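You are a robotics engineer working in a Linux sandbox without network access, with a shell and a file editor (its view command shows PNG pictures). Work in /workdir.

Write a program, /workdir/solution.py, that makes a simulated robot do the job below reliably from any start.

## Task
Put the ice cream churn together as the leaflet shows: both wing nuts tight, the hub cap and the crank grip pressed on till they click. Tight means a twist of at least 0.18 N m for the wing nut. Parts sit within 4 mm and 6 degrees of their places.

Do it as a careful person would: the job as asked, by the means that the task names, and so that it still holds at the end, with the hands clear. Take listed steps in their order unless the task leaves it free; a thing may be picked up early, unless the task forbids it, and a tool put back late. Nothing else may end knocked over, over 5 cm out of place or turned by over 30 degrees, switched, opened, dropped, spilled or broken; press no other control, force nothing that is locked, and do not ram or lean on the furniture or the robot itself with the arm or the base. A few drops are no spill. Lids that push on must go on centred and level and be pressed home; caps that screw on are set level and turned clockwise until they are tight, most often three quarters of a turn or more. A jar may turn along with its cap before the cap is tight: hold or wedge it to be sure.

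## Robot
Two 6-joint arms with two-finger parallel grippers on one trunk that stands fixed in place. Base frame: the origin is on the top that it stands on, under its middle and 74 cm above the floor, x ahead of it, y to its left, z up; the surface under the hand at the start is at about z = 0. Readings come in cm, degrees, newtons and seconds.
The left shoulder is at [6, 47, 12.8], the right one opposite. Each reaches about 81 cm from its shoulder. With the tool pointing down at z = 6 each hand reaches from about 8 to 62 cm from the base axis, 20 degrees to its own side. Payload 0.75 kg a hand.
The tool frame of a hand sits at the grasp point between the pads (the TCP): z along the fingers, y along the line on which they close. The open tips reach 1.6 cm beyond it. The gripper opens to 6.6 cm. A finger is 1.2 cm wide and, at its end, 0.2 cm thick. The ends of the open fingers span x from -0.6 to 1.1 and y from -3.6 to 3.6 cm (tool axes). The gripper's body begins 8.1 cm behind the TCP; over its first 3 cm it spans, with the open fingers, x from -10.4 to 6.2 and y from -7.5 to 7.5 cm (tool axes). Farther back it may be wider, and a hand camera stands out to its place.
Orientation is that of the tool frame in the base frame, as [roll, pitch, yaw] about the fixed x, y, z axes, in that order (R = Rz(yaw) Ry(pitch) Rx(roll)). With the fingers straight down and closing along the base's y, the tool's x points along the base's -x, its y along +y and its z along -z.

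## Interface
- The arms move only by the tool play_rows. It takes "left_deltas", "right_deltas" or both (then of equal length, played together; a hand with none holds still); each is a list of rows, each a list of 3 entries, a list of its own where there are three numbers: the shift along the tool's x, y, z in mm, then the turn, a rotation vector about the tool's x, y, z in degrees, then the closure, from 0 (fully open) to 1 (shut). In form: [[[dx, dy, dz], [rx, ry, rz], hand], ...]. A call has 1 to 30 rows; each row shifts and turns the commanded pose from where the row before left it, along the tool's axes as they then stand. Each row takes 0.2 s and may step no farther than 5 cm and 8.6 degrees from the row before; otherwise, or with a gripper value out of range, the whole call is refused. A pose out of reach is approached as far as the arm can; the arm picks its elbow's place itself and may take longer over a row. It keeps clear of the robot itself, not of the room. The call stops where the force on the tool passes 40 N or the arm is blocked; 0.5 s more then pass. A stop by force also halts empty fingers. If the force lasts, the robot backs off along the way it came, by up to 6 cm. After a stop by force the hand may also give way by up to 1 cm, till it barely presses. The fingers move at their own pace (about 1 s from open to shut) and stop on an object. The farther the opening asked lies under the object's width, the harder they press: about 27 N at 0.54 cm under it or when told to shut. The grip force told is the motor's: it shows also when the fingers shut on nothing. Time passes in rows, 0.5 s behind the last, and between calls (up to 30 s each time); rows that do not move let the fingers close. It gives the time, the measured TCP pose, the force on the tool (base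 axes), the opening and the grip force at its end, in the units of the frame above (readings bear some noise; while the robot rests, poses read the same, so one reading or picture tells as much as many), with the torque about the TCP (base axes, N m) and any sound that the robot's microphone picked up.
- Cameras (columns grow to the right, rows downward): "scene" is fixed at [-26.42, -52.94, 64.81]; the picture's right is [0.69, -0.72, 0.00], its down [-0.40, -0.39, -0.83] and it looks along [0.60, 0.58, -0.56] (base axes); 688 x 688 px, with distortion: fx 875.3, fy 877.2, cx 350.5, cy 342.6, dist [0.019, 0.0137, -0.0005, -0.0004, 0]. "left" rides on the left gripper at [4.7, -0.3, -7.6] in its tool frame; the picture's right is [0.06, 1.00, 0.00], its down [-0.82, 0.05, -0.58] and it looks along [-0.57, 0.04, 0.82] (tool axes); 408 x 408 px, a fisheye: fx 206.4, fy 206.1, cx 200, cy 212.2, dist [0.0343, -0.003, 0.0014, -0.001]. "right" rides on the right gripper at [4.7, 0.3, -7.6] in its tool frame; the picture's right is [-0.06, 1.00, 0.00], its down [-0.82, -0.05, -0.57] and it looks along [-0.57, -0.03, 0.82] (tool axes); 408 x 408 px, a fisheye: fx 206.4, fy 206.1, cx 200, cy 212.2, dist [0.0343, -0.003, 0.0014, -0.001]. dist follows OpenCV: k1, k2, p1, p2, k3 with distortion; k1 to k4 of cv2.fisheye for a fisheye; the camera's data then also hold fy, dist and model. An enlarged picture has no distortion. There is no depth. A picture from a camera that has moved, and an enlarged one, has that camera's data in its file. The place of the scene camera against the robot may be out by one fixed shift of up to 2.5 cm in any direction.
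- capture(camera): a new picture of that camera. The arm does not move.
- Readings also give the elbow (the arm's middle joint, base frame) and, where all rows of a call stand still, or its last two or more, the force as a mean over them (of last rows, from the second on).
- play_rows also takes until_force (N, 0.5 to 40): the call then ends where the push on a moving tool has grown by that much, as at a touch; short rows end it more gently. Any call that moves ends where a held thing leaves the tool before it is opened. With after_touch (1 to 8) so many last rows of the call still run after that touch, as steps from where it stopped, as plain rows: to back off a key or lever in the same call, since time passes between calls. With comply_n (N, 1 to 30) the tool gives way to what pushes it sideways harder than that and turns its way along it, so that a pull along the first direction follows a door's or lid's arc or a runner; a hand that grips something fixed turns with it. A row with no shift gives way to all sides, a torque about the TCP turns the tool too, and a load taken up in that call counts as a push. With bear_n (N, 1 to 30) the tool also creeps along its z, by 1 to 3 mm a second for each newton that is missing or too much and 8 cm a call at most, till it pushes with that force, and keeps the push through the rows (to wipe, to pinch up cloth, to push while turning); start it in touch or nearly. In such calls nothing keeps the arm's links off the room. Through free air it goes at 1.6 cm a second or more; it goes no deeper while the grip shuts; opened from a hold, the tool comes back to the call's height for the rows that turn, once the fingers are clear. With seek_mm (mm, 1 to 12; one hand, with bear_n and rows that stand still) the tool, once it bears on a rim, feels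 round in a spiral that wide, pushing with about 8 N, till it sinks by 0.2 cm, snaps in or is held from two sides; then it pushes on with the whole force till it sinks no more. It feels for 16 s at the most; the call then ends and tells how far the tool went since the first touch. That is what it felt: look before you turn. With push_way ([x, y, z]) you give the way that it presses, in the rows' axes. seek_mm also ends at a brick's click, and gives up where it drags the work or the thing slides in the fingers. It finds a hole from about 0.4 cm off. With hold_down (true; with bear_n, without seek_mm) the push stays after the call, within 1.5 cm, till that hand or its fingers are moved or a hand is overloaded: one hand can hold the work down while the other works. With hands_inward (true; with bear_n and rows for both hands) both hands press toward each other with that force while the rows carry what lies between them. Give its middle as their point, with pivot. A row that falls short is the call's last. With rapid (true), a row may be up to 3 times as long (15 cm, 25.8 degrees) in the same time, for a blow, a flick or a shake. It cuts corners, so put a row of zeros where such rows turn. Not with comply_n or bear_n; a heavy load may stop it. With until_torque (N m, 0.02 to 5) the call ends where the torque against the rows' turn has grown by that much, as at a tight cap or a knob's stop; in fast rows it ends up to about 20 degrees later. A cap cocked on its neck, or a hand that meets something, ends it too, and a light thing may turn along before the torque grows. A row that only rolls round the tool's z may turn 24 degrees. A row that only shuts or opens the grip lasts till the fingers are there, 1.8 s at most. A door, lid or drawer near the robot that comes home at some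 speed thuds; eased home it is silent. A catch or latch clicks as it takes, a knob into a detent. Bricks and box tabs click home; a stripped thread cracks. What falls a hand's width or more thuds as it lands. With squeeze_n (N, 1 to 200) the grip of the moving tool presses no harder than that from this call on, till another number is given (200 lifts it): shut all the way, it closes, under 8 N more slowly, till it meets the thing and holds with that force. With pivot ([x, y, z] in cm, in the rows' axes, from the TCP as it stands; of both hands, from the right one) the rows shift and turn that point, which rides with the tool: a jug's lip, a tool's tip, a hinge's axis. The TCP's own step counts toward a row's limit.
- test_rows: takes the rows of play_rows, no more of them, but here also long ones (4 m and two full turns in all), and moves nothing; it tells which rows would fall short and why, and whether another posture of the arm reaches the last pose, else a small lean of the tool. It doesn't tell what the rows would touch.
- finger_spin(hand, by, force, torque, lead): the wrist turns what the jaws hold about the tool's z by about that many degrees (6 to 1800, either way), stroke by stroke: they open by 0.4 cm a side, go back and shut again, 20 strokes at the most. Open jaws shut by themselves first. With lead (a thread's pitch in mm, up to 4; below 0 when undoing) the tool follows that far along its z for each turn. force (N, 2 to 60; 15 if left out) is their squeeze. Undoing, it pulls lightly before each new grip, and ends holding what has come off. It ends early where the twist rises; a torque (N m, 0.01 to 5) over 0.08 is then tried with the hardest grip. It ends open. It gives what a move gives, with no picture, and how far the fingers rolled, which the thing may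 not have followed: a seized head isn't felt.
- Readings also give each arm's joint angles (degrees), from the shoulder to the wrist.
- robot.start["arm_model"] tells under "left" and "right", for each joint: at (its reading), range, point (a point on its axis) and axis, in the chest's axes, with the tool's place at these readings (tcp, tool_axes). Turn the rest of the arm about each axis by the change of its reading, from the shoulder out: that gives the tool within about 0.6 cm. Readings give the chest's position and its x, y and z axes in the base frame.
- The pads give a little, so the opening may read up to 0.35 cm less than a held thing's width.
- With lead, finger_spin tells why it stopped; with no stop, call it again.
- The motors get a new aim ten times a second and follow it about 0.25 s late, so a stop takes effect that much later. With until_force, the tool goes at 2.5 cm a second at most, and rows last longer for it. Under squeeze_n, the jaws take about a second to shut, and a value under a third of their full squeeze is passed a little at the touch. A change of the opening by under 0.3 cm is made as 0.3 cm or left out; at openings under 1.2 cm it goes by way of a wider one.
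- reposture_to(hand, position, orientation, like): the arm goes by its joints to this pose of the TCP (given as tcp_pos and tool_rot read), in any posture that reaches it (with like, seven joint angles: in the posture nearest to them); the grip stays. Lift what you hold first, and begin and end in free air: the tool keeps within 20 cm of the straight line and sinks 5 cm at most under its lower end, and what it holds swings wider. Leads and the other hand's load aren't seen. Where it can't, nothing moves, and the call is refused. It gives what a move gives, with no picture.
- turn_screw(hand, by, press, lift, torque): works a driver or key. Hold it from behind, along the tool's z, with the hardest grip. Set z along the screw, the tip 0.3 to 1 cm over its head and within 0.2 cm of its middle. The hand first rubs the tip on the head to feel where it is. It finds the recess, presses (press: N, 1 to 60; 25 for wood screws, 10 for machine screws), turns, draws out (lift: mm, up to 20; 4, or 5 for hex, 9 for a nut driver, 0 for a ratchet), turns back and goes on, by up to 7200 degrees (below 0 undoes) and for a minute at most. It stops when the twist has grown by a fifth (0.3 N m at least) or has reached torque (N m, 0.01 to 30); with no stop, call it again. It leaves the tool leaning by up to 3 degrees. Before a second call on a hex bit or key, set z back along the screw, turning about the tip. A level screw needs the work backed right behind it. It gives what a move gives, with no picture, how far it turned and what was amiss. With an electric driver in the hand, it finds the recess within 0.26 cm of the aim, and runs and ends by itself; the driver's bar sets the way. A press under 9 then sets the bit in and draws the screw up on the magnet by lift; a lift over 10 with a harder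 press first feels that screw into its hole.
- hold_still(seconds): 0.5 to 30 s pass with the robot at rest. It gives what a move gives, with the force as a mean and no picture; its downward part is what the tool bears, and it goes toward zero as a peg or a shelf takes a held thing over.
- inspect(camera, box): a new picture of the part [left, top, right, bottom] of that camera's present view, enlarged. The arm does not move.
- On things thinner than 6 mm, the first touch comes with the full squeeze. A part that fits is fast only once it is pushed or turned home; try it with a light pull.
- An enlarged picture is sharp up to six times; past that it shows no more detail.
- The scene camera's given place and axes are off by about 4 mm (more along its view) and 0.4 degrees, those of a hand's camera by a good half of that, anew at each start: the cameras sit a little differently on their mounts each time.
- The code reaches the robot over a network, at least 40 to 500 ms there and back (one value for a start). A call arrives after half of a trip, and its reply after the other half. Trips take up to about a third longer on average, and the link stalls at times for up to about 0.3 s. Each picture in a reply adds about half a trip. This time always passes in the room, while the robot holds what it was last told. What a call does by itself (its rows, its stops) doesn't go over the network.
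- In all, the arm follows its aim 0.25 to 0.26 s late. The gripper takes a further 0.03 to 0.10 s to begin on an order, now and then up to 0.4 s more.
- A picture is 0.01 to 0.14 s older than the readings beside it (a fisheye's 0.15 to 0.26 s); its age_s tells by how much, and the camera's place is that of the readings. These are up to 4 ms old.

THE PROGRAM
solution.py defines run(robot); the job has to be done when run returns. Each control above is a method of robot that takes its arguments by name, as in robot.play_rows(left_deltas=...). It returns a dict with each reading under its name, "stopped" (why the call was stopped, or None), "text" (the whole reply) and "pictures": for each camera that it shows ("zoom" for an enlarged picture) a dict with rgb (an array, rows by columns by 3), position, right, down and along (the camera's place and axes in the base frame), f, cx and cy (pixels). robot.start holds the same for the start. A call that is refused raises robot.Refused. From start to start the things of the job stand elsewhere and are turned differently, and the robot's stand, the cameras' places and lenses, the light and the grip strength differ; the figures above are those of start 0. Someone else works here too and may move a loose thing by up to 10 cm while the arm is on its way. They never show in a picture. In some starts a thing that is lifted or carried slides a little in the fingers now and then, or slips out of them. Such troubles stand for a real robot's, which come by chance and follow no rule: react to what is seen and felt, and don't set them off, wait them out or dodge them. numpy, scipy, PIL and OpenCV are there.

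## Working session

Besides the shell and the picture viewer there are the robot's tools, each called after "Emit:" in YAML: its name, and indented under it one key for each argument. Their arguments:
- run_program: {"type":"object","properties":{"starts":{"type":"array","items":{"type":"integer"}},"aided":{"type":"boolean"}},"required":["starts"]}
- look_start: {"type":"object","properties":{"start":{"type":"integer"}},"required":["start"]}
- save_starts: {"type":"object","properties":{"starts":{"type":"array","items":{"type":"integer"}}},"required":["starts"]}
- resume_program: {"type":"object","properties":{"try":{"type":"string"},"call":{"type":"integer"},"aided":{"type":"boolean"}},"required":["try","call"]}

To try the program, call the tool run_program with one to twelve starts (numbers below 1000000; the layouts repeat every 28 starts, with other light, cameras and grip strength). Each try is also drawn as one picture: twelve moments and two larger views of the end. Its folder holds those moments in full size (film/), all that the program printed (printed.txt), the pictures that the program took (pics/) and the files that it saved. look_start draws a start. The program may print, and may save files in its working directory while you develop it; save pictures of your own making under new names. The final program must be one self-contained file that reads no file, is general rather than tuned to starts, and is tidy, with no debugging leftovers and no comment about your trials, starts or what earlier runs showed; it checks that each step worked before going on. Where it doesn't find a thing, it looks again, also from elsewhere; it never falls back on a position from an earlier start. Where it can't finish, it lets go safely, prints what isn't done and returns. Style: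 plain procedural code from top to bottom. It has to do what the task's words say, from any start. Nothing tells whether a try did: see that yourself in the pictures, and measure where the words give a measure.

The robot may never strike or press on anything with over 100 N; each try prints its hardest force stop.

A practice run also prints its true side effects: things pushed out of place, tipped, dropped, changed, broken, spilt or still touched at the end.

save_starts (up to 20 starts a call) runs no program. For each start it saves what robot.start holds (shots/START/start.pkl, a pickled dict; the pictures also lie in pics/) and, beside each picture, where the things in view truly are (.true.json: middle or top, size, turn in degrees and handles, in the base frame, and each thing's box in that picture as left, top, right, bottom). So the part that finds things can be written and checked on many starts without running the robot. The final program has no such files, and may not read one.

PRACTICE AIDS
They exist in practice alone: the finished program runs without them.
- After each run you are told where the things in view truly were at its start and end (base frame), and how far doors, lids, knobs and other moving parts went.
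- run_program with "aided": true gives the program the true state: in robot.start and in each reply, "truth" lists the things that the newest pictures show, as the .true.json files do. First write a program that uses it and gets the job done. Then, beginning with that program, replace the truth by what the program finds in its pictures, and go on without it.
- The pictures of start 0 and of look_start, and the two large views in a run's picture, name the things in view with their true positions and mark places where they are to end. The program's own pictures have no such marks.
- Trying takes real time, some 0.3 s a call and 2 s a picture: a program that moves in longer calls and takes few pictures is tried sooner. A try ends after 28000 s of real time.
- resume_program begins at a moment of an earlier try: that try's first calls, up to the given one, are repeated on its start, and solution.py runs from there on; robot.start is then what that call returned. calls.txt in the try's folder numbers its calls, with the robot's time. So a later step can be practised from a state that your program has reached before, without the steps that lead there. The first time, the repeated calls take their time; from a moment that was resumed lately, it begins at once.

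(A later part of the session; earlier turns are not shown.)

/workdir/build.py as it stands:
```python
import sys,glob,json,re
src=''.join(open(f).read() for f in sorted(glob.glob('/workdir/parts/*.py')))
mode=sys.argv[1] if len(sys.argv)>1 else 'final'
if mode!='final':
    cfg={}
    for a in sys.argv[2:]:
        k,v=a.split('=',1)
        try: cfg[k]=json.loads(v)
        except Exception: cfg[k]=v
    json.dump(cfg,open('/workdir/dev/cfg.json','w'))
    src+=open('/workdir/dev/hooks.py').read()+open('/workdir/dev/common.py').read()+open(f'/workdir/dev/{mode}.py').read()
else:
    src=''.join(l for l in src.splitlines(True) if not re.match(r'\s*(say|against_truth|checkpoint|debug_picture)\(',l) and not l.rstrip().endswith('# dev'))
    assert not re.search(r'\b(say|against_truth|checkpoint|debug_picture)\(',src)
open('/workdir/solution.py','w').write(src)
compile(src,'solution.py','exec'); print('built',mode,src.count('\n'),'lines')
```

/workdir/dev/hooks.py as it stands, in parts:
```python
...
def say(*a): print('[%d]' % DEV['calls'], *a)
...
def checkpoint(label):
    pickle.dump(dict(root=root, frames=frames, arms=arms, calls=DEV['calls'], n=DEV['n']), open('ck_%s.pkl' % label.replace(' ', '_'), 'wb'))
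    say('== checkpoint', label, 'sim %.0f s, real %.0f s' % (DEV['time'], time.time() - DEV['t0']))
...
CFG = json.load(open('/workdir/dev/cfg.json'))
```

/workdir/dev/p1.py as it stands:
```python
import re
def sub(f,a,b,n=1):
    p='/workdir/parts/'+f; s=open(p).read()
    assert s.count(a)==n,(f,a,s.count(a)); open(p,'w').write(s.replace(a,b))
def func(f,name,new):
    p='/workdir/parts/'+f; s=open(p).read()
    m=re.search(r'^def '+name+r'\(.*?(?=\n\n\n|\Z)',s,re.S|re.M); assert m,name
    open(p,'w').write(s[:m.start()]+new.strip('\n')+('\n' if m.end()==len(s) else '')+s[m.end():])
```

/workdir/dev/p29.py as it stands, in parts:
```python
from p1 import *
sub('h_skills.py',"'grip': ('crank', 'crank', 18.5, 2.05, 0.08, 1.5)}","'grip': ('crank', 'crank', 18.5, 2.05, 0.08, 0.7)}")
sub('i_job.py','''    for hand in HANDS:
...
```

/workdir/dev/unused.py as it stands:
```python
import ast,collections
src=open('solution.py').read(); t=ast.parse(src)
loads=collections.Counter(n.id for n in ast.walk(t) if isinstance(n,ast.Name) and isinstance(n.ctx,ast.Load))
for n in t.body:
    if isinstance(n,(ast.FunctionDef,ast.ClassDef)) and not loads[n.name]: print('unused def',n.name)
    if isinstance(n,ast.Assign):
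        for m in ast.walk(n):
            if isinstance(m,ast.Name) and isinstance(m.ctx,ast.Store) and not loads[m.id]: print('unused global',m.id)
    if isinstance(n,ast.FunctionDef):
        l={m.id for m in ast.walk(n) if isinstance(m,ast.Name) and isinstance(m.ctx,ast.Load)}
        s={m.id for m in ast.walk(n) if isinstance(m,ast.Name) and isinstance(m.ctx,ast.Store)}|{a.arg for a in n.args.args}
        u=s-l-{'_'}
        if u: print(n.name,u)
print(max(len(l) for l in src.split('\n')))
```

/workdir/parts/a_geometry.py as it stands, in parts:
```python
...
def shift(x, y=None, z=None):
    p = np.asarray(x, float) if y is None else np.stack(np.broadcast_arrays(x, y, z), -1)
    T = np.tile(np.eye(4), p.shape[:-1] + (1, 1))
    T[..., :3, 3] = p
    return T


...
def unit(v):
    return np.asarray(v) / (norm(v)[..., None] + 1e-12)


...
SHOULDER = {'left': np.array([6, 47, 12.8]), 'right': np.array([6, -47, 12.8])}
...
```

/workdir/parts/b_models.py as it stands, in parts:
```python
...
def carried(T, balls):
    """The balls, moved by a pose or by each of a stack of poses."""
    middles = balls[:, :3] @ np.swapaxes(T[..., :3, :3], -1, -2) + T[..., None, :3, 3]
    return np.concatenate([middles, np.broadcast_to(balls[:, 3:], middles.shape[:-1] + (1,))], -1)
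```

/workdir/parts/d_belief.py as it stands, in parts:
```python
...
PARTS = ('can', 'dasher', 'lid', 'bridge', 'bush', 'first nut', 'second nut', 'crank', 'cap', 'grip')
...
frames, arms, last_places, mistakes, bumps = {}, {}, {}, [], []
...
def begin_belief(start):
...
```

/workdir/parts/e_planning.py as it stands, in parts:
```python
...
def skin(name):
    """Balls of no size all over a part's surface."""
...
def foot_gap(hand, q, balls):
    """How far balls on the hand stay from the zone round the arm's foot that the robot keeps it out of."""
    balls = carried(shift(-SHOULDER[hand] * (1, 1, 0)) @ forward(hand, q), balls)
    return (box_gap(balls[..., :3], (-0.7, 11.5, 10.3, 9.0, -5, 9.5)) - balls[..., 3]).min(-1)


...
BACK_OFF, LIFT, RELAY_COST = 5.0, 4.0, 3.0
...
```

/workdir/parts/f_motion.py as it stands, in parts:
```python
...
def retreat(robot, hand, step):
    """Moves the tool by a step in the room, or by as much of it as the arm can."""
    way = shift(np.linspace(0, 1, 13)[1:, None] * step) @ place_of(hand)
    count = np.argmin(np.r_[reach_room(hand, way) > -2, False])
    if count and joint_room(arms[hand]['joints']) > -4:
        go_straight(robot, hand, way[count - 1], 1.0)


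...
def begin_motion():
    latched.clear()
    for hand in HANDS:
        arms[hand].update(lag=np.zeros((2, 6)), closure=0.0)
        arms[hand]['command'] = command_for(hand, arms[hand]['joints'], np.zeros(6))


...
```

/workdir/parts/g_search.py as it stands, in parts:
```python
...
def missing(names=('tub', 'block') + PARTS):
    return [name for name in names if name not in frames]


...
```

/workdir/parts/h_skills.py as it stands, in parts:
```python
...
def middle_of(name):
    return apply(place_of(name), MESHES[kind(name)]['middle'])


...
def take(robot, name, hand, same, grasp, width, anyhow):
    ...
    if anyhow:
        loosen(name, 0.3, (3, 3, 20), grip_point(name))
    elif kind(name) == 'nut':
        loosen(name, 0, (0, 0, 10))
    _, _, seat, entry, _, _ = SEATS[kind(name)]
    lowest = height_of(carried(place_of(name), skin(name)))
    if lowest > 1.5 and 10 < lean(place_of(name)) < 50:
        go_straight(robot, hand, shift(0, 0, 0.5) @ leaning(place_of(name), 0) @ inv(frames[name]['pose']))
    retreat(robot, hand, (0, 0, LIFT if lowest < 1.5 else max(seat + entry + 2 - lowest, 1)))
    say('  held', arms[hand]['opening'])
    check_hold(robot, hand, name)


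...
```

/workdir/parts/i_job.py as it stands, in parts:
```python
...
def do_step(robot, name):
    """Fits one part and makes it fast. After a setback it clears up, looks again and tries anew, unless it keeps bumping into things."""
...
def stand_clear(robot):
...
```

View /workdir/pics/a.png

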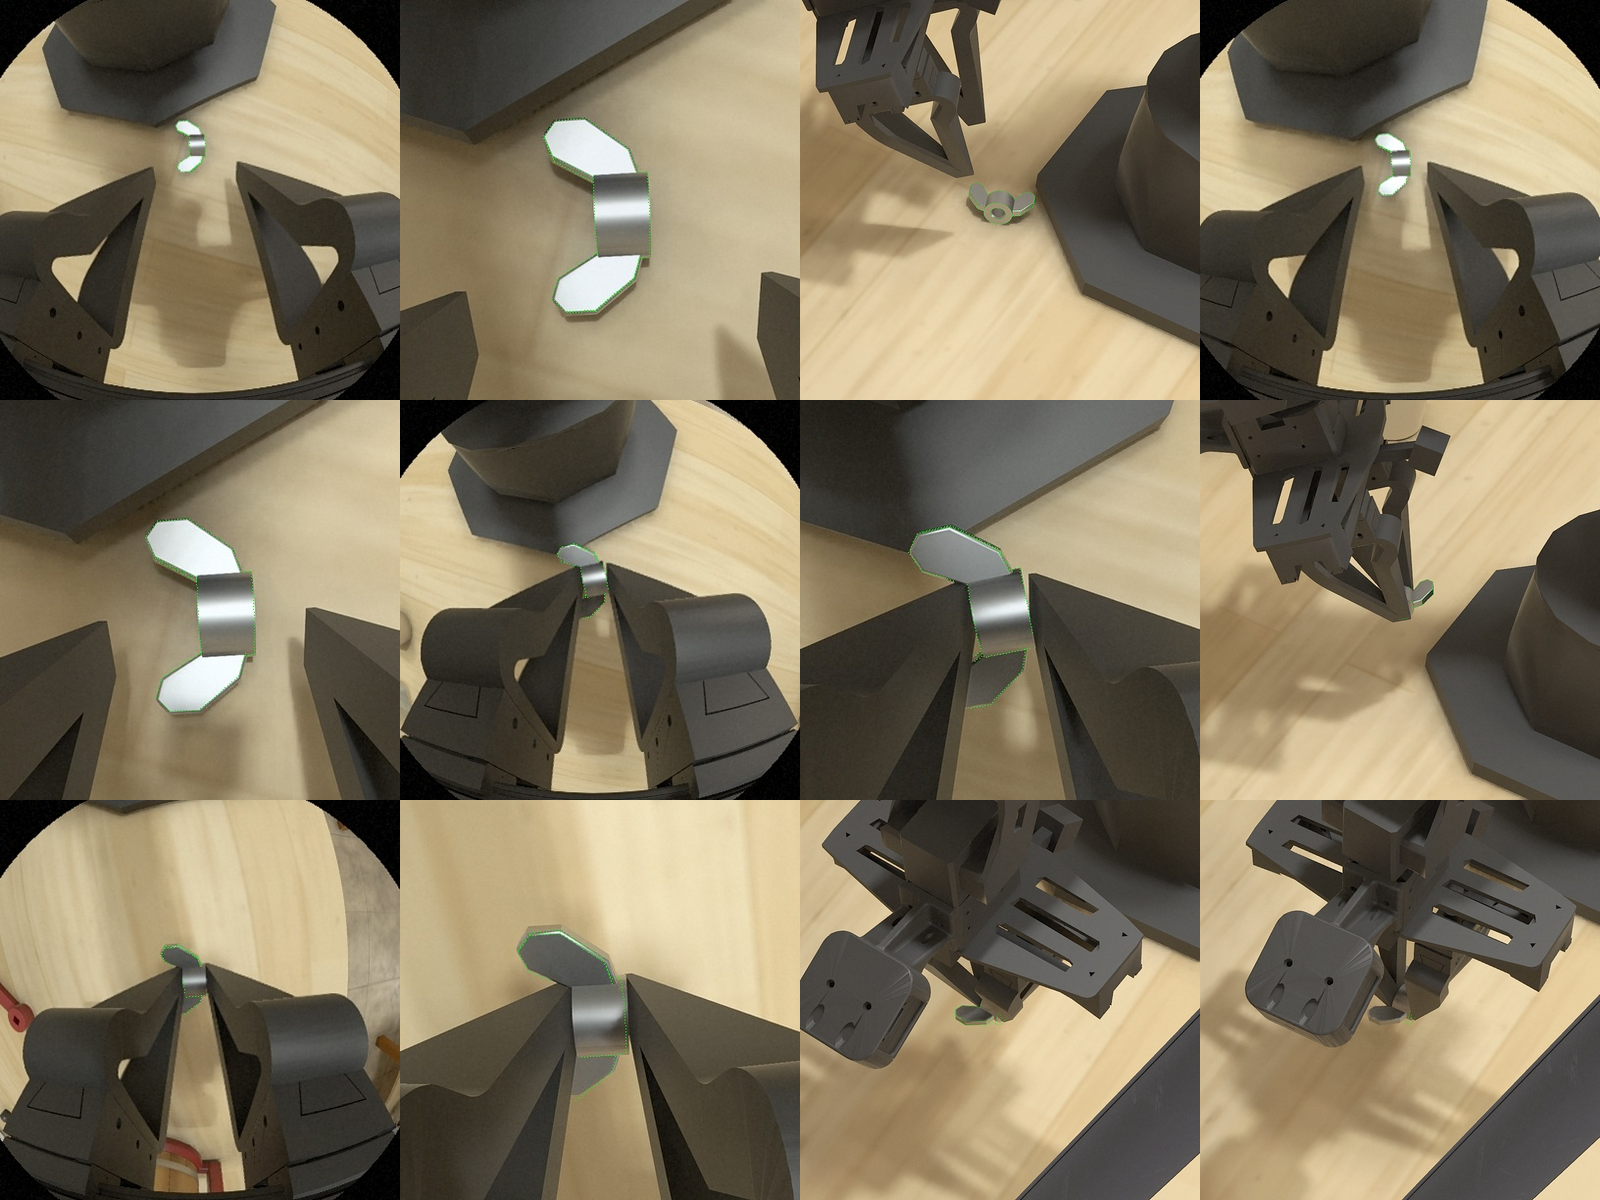

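```bash
cd /workdir && cat > solution.py <<'E'
import numpy as np
from scipy.spatial.transform import Rotation
def show(r):
    print(r['right_tcp_pos'], r['right_tool_rot'], 'F', r['right_ft_force'], 'T', r['right_torque'], r['right_joint angles'], r['right_gripper_width'], r.get('stopped'))
def run(robot):
    r=robot.start; show(r)
    robot.inspect(camera='scene',box=[300,150,688,538])
    for k in range(10):
        R=Rotation.from_euler('xyz',r['right_tool_rot'],degrees=True).as_matrix()
        d=(R.T@[0,0,5.]).tolist()
        r=robot.play_rows(right_deltas=[[d,[0,0,0],1.0],[[0,0,0],[0,0,0],1.0]]); show(r)
    robot.capture(camera='scene')
E
sed -n 512,530p runs/054_start152/calls.txt | tr '\n' ';'
```

```text
512 729.7 s play_rows;513 738.4 s play_rows;514 743.0 s play_rows;515 743.1 s capture;516 743.2 s inspect;517 743.4 s inspect;518 744.9 s play_rows;519 746.3 s play_rows;520 746.4 s capture;521 746.5 s inspect;522 747.5 s play_rows;523 748.9 s play_rows;524 750.1 s play_rows;525 751.3 s play_rows;526 752.5 s play_rows;527 754.1 s play_rows;528 754.9 s play_rows;529 756.7 s play_rows;530 756.8 s capture;
```

Emit:
resume_program:
  try: "054_start152"
  call: 526

```text
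start 152: the program ran to its end; ended at 762 s after 12 calls; force stops 1, the hardest at 51 N; side effects: ch nut1 is still touched; picture: runs/055_start152/film.png
truly, at the start (base frame, cm): churn tub middle [18.1, -0.9, 8.8], turned -16.0 degrees; freezer can middle [44.1, 10.3, 5.8], turned -179.0 degrees; dasher middle [14.7, 28.7, 9.0], turned -5.0 degrees; can lid middle [31.4, 21.1, 1.2], turned -120.0 degrees; churn bridge middle [35.1, -25.4, 0.6], turned -106.0 degrees; brass bush middle [34.3, 12.6, 1.1], turned 160.0 degrees; churn crank middle [25.5, -25.8, 1.4], turned -52.0 degrees; wing nut middle [14.0, -25.0, 0.8], turned 114.0 degrees; wing nut middle [16.9, -39.9, 0.8], turned 20.0 degrees; hub cap middle [41.1, -9.8, 0.9], turned 173.0 degrees; crank grip middle [43.3, -4.8, 1.2], turned -147.0 degrees; dasher block middle [41.8, 24.5, 1.2], turned -90.0 degrees; pump collar middle [37.8, -54.0, 1.7], turned -90.0 degrees; dosing cup middle [28.3, -61.0, 2.6], turned -90.0 degrees
truly, at the end (base frame, cm): churn tub middle [18.2, -1.1, 8.8], turned -18.0 degrees; freezer can middle [18.3, -1.1, 7.6], turned 138.0 degrees; dasher middle [18.3, -1.1, 11.2], turned -18.0 degrees; can lid middle [18.3, -1.1, 14.1], turned -149.0 degrees; churn bridge middle [18.3, -1.1, 16.2], turned -19.0 degrees; brass bush middle [18.3, -1.1, 16.8], turned 136.0 degrees; churn crank middle [25.5, -25.8, 1.4], turned -52.0 degrees; wing nut middle [26.0, -3.6, 17.8], turned 72.0 degrees; wing nut middle [16.7, -40.5, 2.9], turned 28.0 degrees; hub cap middle [41.1, -9.8, 0.9], turned 173.0 degrees; crank grip middle [43.3, -4.8, 1.2], turned -147.0 degrees; dosing cup middle [28.3, -61.0, 2.6], turned -90.0 degrees; pump collar middle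 [37.8, -54.0, 1.7], turned -90.0 degrees; square pump jar middle [39.8, -63.0, 5.3], turned -84.0 degrees; pump stand middle [32.3, -80.0, 1.5], turned -90.0 degrees
[17.55, -39.22, 1.45] [-179.4, -25.6, -162.2] F [2.4, 4.9, 12.6] T [0.05, 0.15, -0.04] [28.4, -3.8, 0.0, 145.9, 4.4, 63.4, 7.5] 1.16 None
[17.48, -39.52, 1.56] [-178.9, -26.0, -162.1] F [2.6, 1.3, -3.3] T [0.06, -0.07, -0.05] [28.2, -4.0, 0.0, 145.9, 3.8, 64.0, 7.5] 1.16 None
[17.32, -39.65, 2.04] [-178.9, -26.2, -162.1] F [1.3, 1.2, -3.4] T [0.07, -0.07, -0.01] [28.1, -5.1, 0.0, 146.0, 3.7, 65.2, 7.6] 1.16 None
[17.12, -39.76, 2.48] [-178.8, -26.5, -162.1] F [0.6, 0.6, -1.5] T [0.07, -0.09, -0.03] [28.1, -6.1, 0.0, 146.0, 3.6, 66.6, 7.6] 1.16 None
[17.06, -39.78, 2.92] [-178.8, -26.5, -162.1] F [1.5, 1.1, -3.9] T [0.05, -0.09, -0.01] [28.1, -7.1, 0.0, 145.8, 3.6, 67.8, 7.7] 1.16 None
[17.09, -39.8, 3.29] [-178.8, -26.6, -162.2] F [-0.2, 0.7, -14.2] T [0.23, -0.29, 0.0] [28.0, -7.8, 0.0, 145.4, 3.6, 68.8, 7.7] 1.16 None
[17.1, -39.8, 3.4] [-179.0, -26.5, -161.7] F [2.2, 2.7, -36.4] T [0.57, -0.67, 0.03] [28.0, -8.0, 0.0, 145.4, 3.6, 69.1, 7.3] 1.12 None
[17.11, -39.79, 3.4] [-179.1, -26.4, -161.5] F [-2.5, -1.0, -7.8] T [0.1, -0.13, 0.01] [28.0, -8.1, 0.0, 145.4, 3.6, 69.0, 7.2] 1.12 stopped in row 2 (right hand): the force on the tool passed its limit at 51 N (the readings are from after the stop); the commanded pose is now the measured one
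[17.11, -39.79, 3.41] [-179.1, -26.4, -161.5] F [3.6, 1.8, -24.2] T [0.39, -0.53, -0.03] [28.0, -8.1, 0.0, 145.4, 3.6, 69.0, 7.1] 1.12 None
[17.11, -39.79, 3.43] [-179.1, -26.4, -161.4] F [2.4, 2.0, -30.9] T [0.5, -0.58, -0.07] [28.0, -8.1, 0.0, 145.4, 3.6, 69.1, 7.1] 1.12 None
[17.11, -39.79, 3.44] [-179.2, -26.4, -161.3] F [3.3, 1.5, -32.0] T [0.52, -0.64, -0.01] [28.0, -8.1, 0.0, 145.4, 3.6, 69.1, 7.0] 1.12 None
```

```bash
cd /workdir && ls runs/055_start152/pics | tail -8; python - <<'E'
import cv2,glob,numpy as np
f=sorted(glob.glob('/workdir/runs/055_start152/pics/*scene.png'))[-1]; z=sorted(glob.glob('/workdir/runs/055_start152/pics/*zoom.png'))[-1]
r=sorted(glob.glob('/workdir/runs/055_start152/pics/*right.png'))[-1]
ims=[cv2.resize(cv2.imread(x),(688,688)) for x in (f,z,r)]
cv2.imwrite('/workdir/pics/a.png',(255*(np.hstack(ims)/255.)**0.6).astype(np.uint8))
E
```

```text
578_zoom.json
578_zoom.png
589_scene.json
589_scene.pngTraceback (most recent call last):
  File "<stdin>", line 3, in <module>
IndexError: list index out of range
```

View /workdir/pics/a.png

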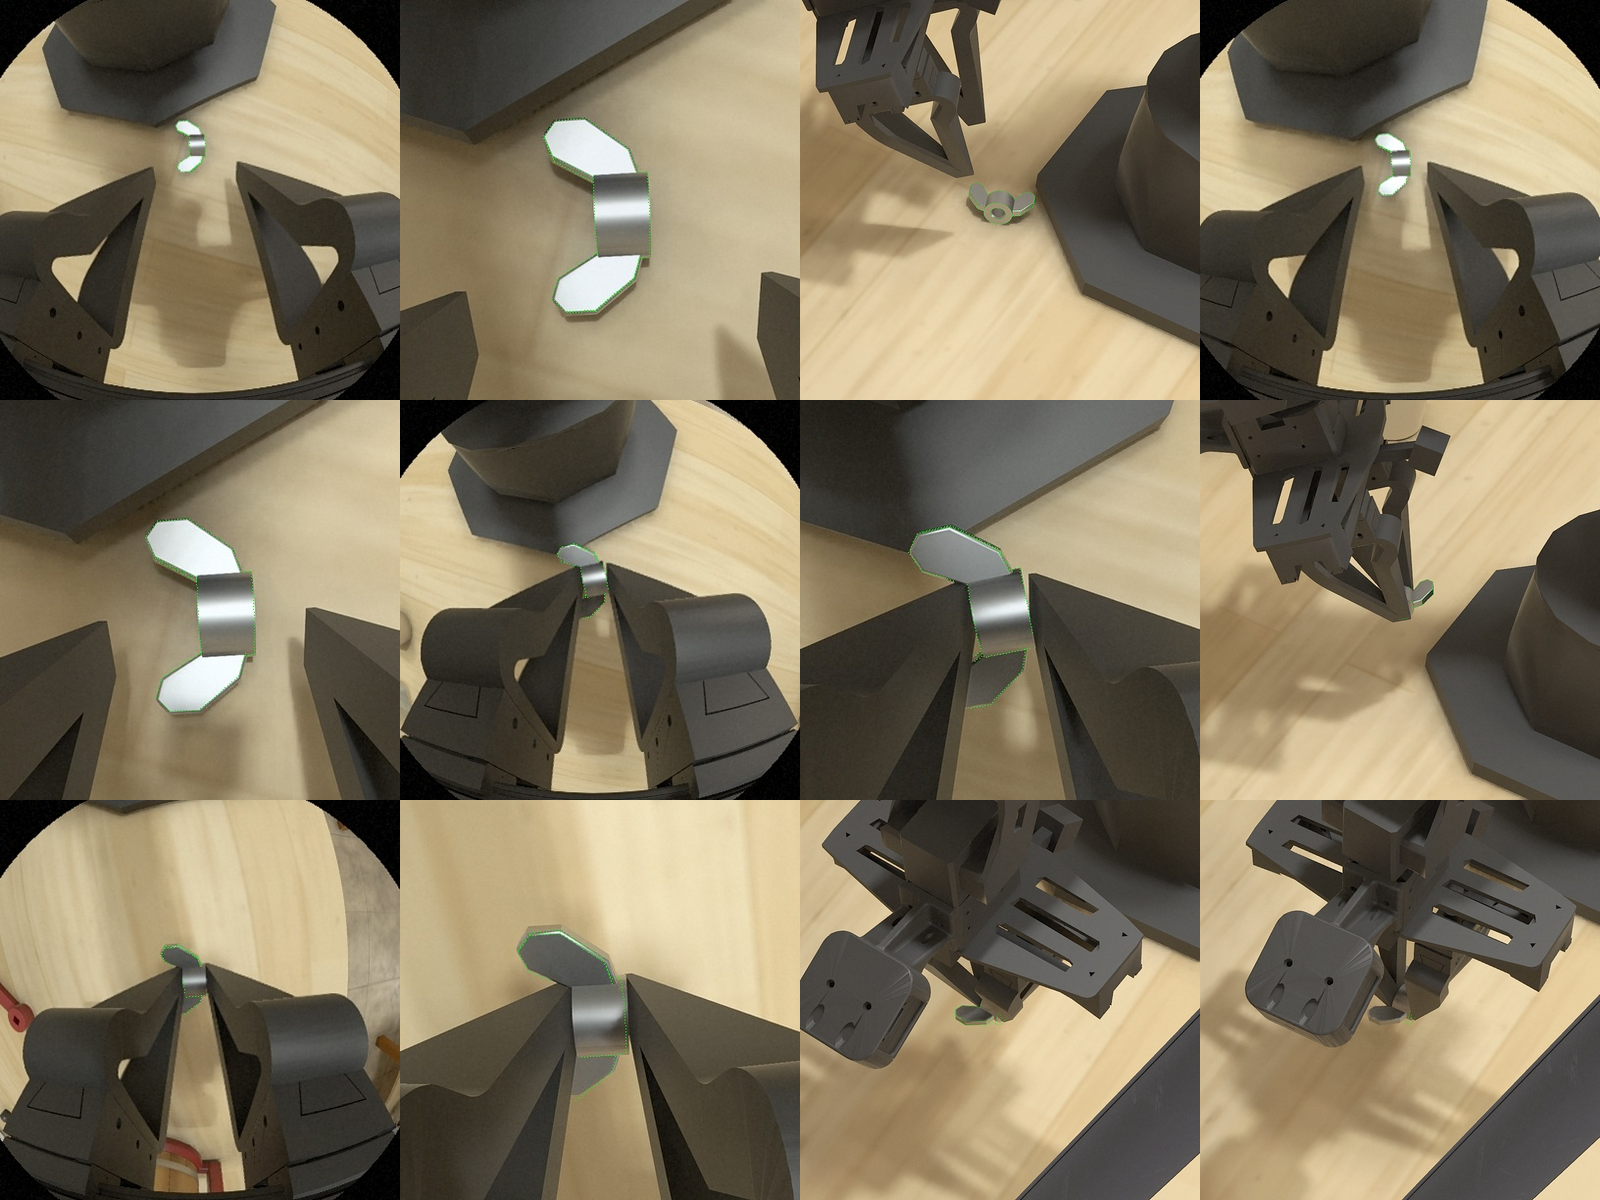

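```bash
cd /workdir && python - <<'E'
import cv2,glob,numpy as np
ims=[cv2.resize(cv2.imread('/workdir/runs/055_start152/pics/'+x),(800,800)) for x in ('589_scene.png','578_zoom.png')]
cv2.imwrite('/workdir/pics/a.png',(255*(np.hstack(ims)/255.)**0.6).astype(np.uint8))
E
```

```text
(no output)
```

View /workdir/pics/a.png

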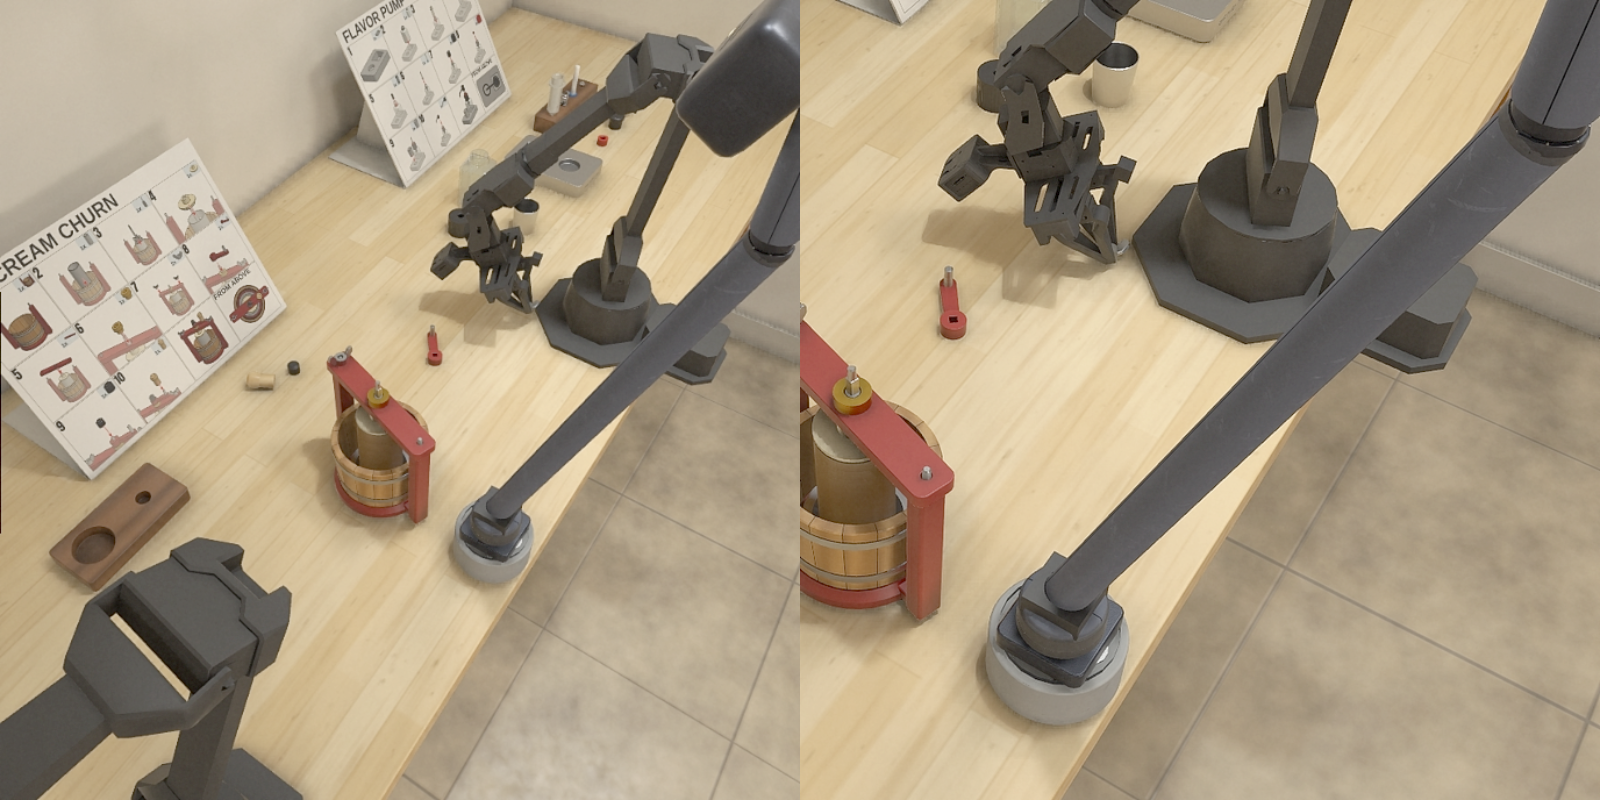

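```bash
cd /workdir/dev && grep -n "lowest = height_of(carried(place_of(name), skin(name)))" -B3 -A8 ../parts/h_skills.py && cat > p34.py <<'E'
from p1 import *
sub('h_skills.py',"""    retreat(robot, hand, (0, 0, LIFT if lowest < 1.5""","""    # A part that reaches into the zone round the arm's foot would catch there as it rises.
    inside = 1.0 - foot_gap(hand, arms[hand]['joints'], carried(frames[name]['pose'], skin(name)))
    if inside > 0:
        retreat(robot, hand, min(inside, 3) * unit((middle_of(name) - SHOULDER[hand]) * (1, 1, 0)) + (0, 0, 0.7))
    retreat(robot, hand, (0, 0, LIFT if lowest < 1.5""")
E
python p34.py; cat > xw.py <<'E'
_survey=survey
def survey(robot):
    for n,p in CFG.get('lost',{}).items(): last_places[n]=shift(p)
    _survey(robot); say('missing',missing()); checkpoint('survey')
def main(robot):
    r=robot.hold_still(seconds=0.5)
    robot.start=dict(r,pictures={c:robot.capture(camera=c)['pictures'][c] for c in ('scene','left','right')})
    global PARTS
    begin_belief(robot.start); begin_motion(); survey(robot)
    for name in PARTS[:CFG['count']]:
        if not do_step(robot,name): break
    stand_clear(robot)
E
cd ..; awk '$2>300 && $2<420' runs/053_start147/calls.txt | tr '\n' ';'; python build.py xw 'lost={"can":[19.5,61.6,3]}' count=2
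```

```text
97-    elif kind(name) == 'nut':
98-        loosen(name, 0, (0, 0, 10))
99-    _, _, seat, entry, _, _ = SEATS[kind(name)]
100:    lowest = height_of(carried(place_of(name), skin(name)))
101-    if lowest > 1.5 and 10 < lean(place_of(name)) < 50:
102-        go_straight(robot, hand, shift(0, 0, 0.5) @ leaning(place_of(name), 0) @ inv(frames[name]['pose']))
103-    retreat(robot, hand, (0, 0, LIFT if lowest < 1.5 else max(seat + entry + 2 - lowest, 1)))
104-    say('  held', arms[hand]['opening'])
105-    check_hold(robot, hand, name)
106-
107-
108-def setting_costs(hand, name, poses, rise):
161 302.6 s play_rows;162 302.6 s capture;163 303.7 s inspect;164 310.8 s inspect;165 319.2 s play_rows;166 321.8 s play_rows;167 321.9 s capture;168 322.8 s inspect;169 328.5 s play_rows;170 332.3 s play_rows;171 332.3 s capture;172 333.3 s inspect;173 342.1 s play_rows;174 345.1 s play_rows;175 345.2 s capture;176 346.2 s inspect;177 352.1 s play_rows;178 354.7 s play_rows;179 354.7 s capture;180 355.7 s inspect;181 370.4 s play_rows;182 371.4 s play_rows;183 372.2 s play_rows;184 378.8 s play_rows;185 380.6 s play_rows;186 380.6 s capture;187 382.0 s inspect;188 388.8 s inspect;189 401.2 s play_rows;190 402.9 s play_rows;191 403.7 s play_rows;192 410.4 s play_rows;193 411.9 s play_rows;194 412.0 s capture;195 413.1 s inspect;built xw 2441 lines
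```

Emit:
resume_program:
  try: "053_start147"
  call: 183

```text
start 147: the program ran to its end; ended at 1305 s after 543 calls; force stops 0; side effects: none; picture: runs/056_start147/film.png
truly, at the start (base frame, cm): churn tub middle [14.2, 15.9, 8.8], turned -65.0 degrees; freezer can middle [19.5, 61.6, 5.8], turned -10.0 degrees; dasher middle [30.5, 32.0, 9.0], turned -43.0 degrees; can lid middle [29.6, 53.3, 1.2], turned 38.0 degrees; churn bridge middle [41.8, -3.1, 0.6], turned 115.0 degrees; brass bush middle [33.2, 62.8, 1.1], turned 179.0 degrees; churn crank middle [40.0, 34.1, 1.4], turned 52.0 degrees; wing nut middle [48.3, 19.3, 0.8], turned -159.0 degrees; wing nut middle [26.8, 41.7, 0.8], turned -93.0 degrees; hub cap middle [22.7, -14.9, 0.9], turned -157.0 degrees; crank grip middle [40.5, 16.0, 1.2], turned -51.0 degrees; dasher block middle [41.8, 49.5, 1.2], turned -90.0 degrees; square pump jar middle [39.8, -38.0, 5.3], turned -84.0 degrees; pump stand middle [32.3, -55.0, 1.5], turned -90.0 degrees; dosing cup middle [28.3, -36.0, 2.6], turned -90.0 degrees; pump barrel middle [39.8, -69.0, 6.1], turned -90.0 degrees
truly, at the end (base frame, cm): churn tub middle [14.2, 15.9, 8.8], turned -65.0 degrees; freezer can middle [14.2, 15.9, 7.6], turned 141.0 degrees; dasher middle [14.1, 15.8, 11.2], turned -65.0 degrees; can lid middle [29.6, 53.3, 1.2], turned 38.0 degrees; churn bridge middle [41.8, -3.1, 0.6], turned 115.0 degrees; brass bush middle [33.2, 62.8, 1.1], turned 179.0 degrees; churn crank middle [40.0, 34.1, 1.4], turned 52.0 degrees; wing nut middle [48.3, 19.3, 0.8], turned -159.0 degrees; wing nut middle [26.8, 41.7, 0.8], turned -93.0 degrees; hub cap middle [22.7, -14.9, 0.9], turned -157.0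 degrees; crank grip middle [40.5, 16.0, 1.2], turned -51.0 degrees; pump barrel middle [39.8, -69.0, 6.1], turned -90.0 degrees; pump stand middle [32.3, -55.0, 1.5], turned -90.0 degrees; pump plunger middle [39.8, -78.5, 6.0], turned -90.0 degrees; drying block middle [39.8, -76.0, 1.7], turned -90.0 degrees
Setback with the can: the can lies the other way round.
Setback with the can: the can is not as it was.
Setback with the can: the can lies the other way round.
Setback with the can: the can is not as it was.
Setback with the can: the can is not as it was.
Setback with the can: the can lies the other way round.
Setback with the can: stopped in row 7 (left hand): the held thing left the tool; the commanded pose is now the measured one.
```

```bash
cd /workdir && grep -v "play_rows stopped: None" runs/056_start147/log.txt | awk '/checkpoint survey/{f=1} f' | cut -c1-150 | head -90
```

```text
[104] == checkpoint survey sim 611 s, real 459 s
[104] plan can left tilt -38 (array([30., 12.,  0.]), 0) at [-0.37  0.    7.53] 
[109]   pic 45 left camera f206 can 0.48
[109]   pic 46 left camera f687 can 0.48
[109]   pic 47 scene f5285 
[110]   ends left 0 [np.float64(0.5209961688404593), np.float64(0.7026204298242067)]
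[110]   pic 48
[111]   ends left 2 [np.float64(0.4433946143175694), np.float64(0.6084016780471714)]
[111]   pic 49
[112]   ends scene 0 [np.float64(0.47098627529925113), np.float64(0.4704221959088489)]
[112]   pic 50
[113]   ends scene 2 [np.float64(0.47037106160873876), np.float64(0.47054984321952487)]
[113]   pic 51
Setback with the can: the can lies the other way round.
[115] plan can left tilt 52 (array([30., 12.,  0.]), 0) at [0.47 0.   5.43] 
[120]   pic 52 left camera f206 block 0.76 can 0.48
[120]   pic 53 left camera f695 can 0.30
[120]   pic 54 scene f5285 can 0.81
[121]   ends left 0 [np.float64(0.5811323824003634), np.float64(0.5832142708959995)]
[121]   pic 55
[122]   ends left 2 [np.float64(0.41158668016824157), np.float64(0.2799942655184339)]
[122]   pic 56
[123]   ends scene 0 [np.float64(0.48737100590506854), np.float64(0.4866684936054715)]
[123]   pic 57
[124]   ends scene 2 [np.float64(0.48646209451690353), np.float64(0.4864225568237985)]
[124]   pic 58
[125]   pic 59 left camera f206 can 0.48
[125]   caught up can 0.48377597736440675
Setback with the can: the can is not as it was.
[129]   pic 60 scene f3564 dasher 0.73
[130]   pic 61 scene f5277 lid 0.70
[131]   pic 62 scene f3375 bridge 0.85
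[132]   pic 63 scene f5285 bush 0.74
[133]   pic 64 scene f5315 first nut 0.67
[134]   pic 65 scene f5273 second nut 0.68
[135]   pic 66 scene f5270 crank 0.73
[136]   pic 67 scene f5273 cap 0.76
[137]   pic 68 scene f5281 grip 0.78
[138]   pic 69 scene f880 tub 0.76 bridge 0.84 block 0.80 crank 0.78
[139]   recognise scene [10.63 81.79  5.74] can 0.00
[139]   pic 70
[142]   pic 71 left camera f206 block 0.70 crank 0.64
[145]   pic 72 left camera f206 block 0.78
[146]   recognise left camera [26.86 71.68  3.24] can 0.56
[146]   pic 73
[149]   pic 74 left camera f206 block 0.74 crank 0.65
[150]   recognise left camera [27.65 71.49  2.84] can 0.00
[150]   pic 75
[153]   pic 76 left camera f206 tub 0.65 block 0.75 bridge 0.65 crank 0.69
[154]   recognise left camera [16.08 20.14  2.29] can 0.00
[154]   pic 77
[157]   pic 78 left camera f206 block 0.71 crank 0.77
[158]   recognise left camera [26.98 72.23  2.35] can 0.70
[158]   pic 79
[158] plan can left tilt -38 (array([28.,  6.,  0.]), 0) at [-0.37  0.    7.53] 
[163]   pic 80 left camera f206 can 0.46
[163]   pic 81 left camera f727 can 0.45
[163]   pic 82 scene f5285 can 0.81
[164]   ends left 0 [np.float64(0.4644471069678375), np.float64(0.6716027301983715)]
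[164]   pic 83
[165]   ends left 2 [np.float64(0.37256020725868894), np.float64(0.5983735272174446)]
[165]   pic 84
[166]   ends scene 0 [np.float64(0.4796830688245836), np.float64(0.4798544610547606)]
[166]   pic 85
[167]   ends scene 2 [np.float64(0.4807431736946422), np.float64(0.48061222852220925)]
[167]   pic 86
Setback with the can: the can lies the other way round.
[169] plan can left tilt 52 (array([28.,  6.,  0.]), 0) at [0.47 0.   5.43] 
[176]   pic 87 left camera f206 block 0.75 can 0.47
[176]   pic 88 left camera f705 can 0.25
[176]   pic 89 scene f5285 can 0.79
[177]   ends left 0 [np.float64(0.602416591583244), np.float64(0.601207798582841)]
[177]   pic 90
[178]   ends left 2 [np.float64(0.43390768749700076), np.float64(0.29936917709658795)]
[178]   pic 91
[179]   ends scene 0 [np.float64(0.49117568748457), np.float64(0.4922364204135889)]
[179]   pic 92
[180]   ends scene 2 [np.float64(0.4961903515135442), np.float64(0.4959745834080576)]
[180]   pic 93
[181]   pic 94 left camera f206 can 0.47
[181]   caught up can 0.4711562105678469
Setback with the can: the can is not as it was.
[185]   pic 95 scene f3564 dasher 0.73
[186]   pic 96 scene f5277 lid 0.70
[187]   pic 97 scene f3375 bridge 0.85
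[188]   pic 98 scene f5285 bush 0.73
[189]   pic 99 scene f5315 first nut 0.68
[190]   pic 100 scene f5273 second nut 0.68
[191]   pic 101 scene f5270 crank 0.73
[192]   pic 102 scene f5292 cap 0.76
```

```bash
cd /workdir && python build.py && python dev/unused.py && cp solution.py final_057.py && cp -r parts parts_bak_057
```

```text
built final 2291 lines
unused def run
150
```

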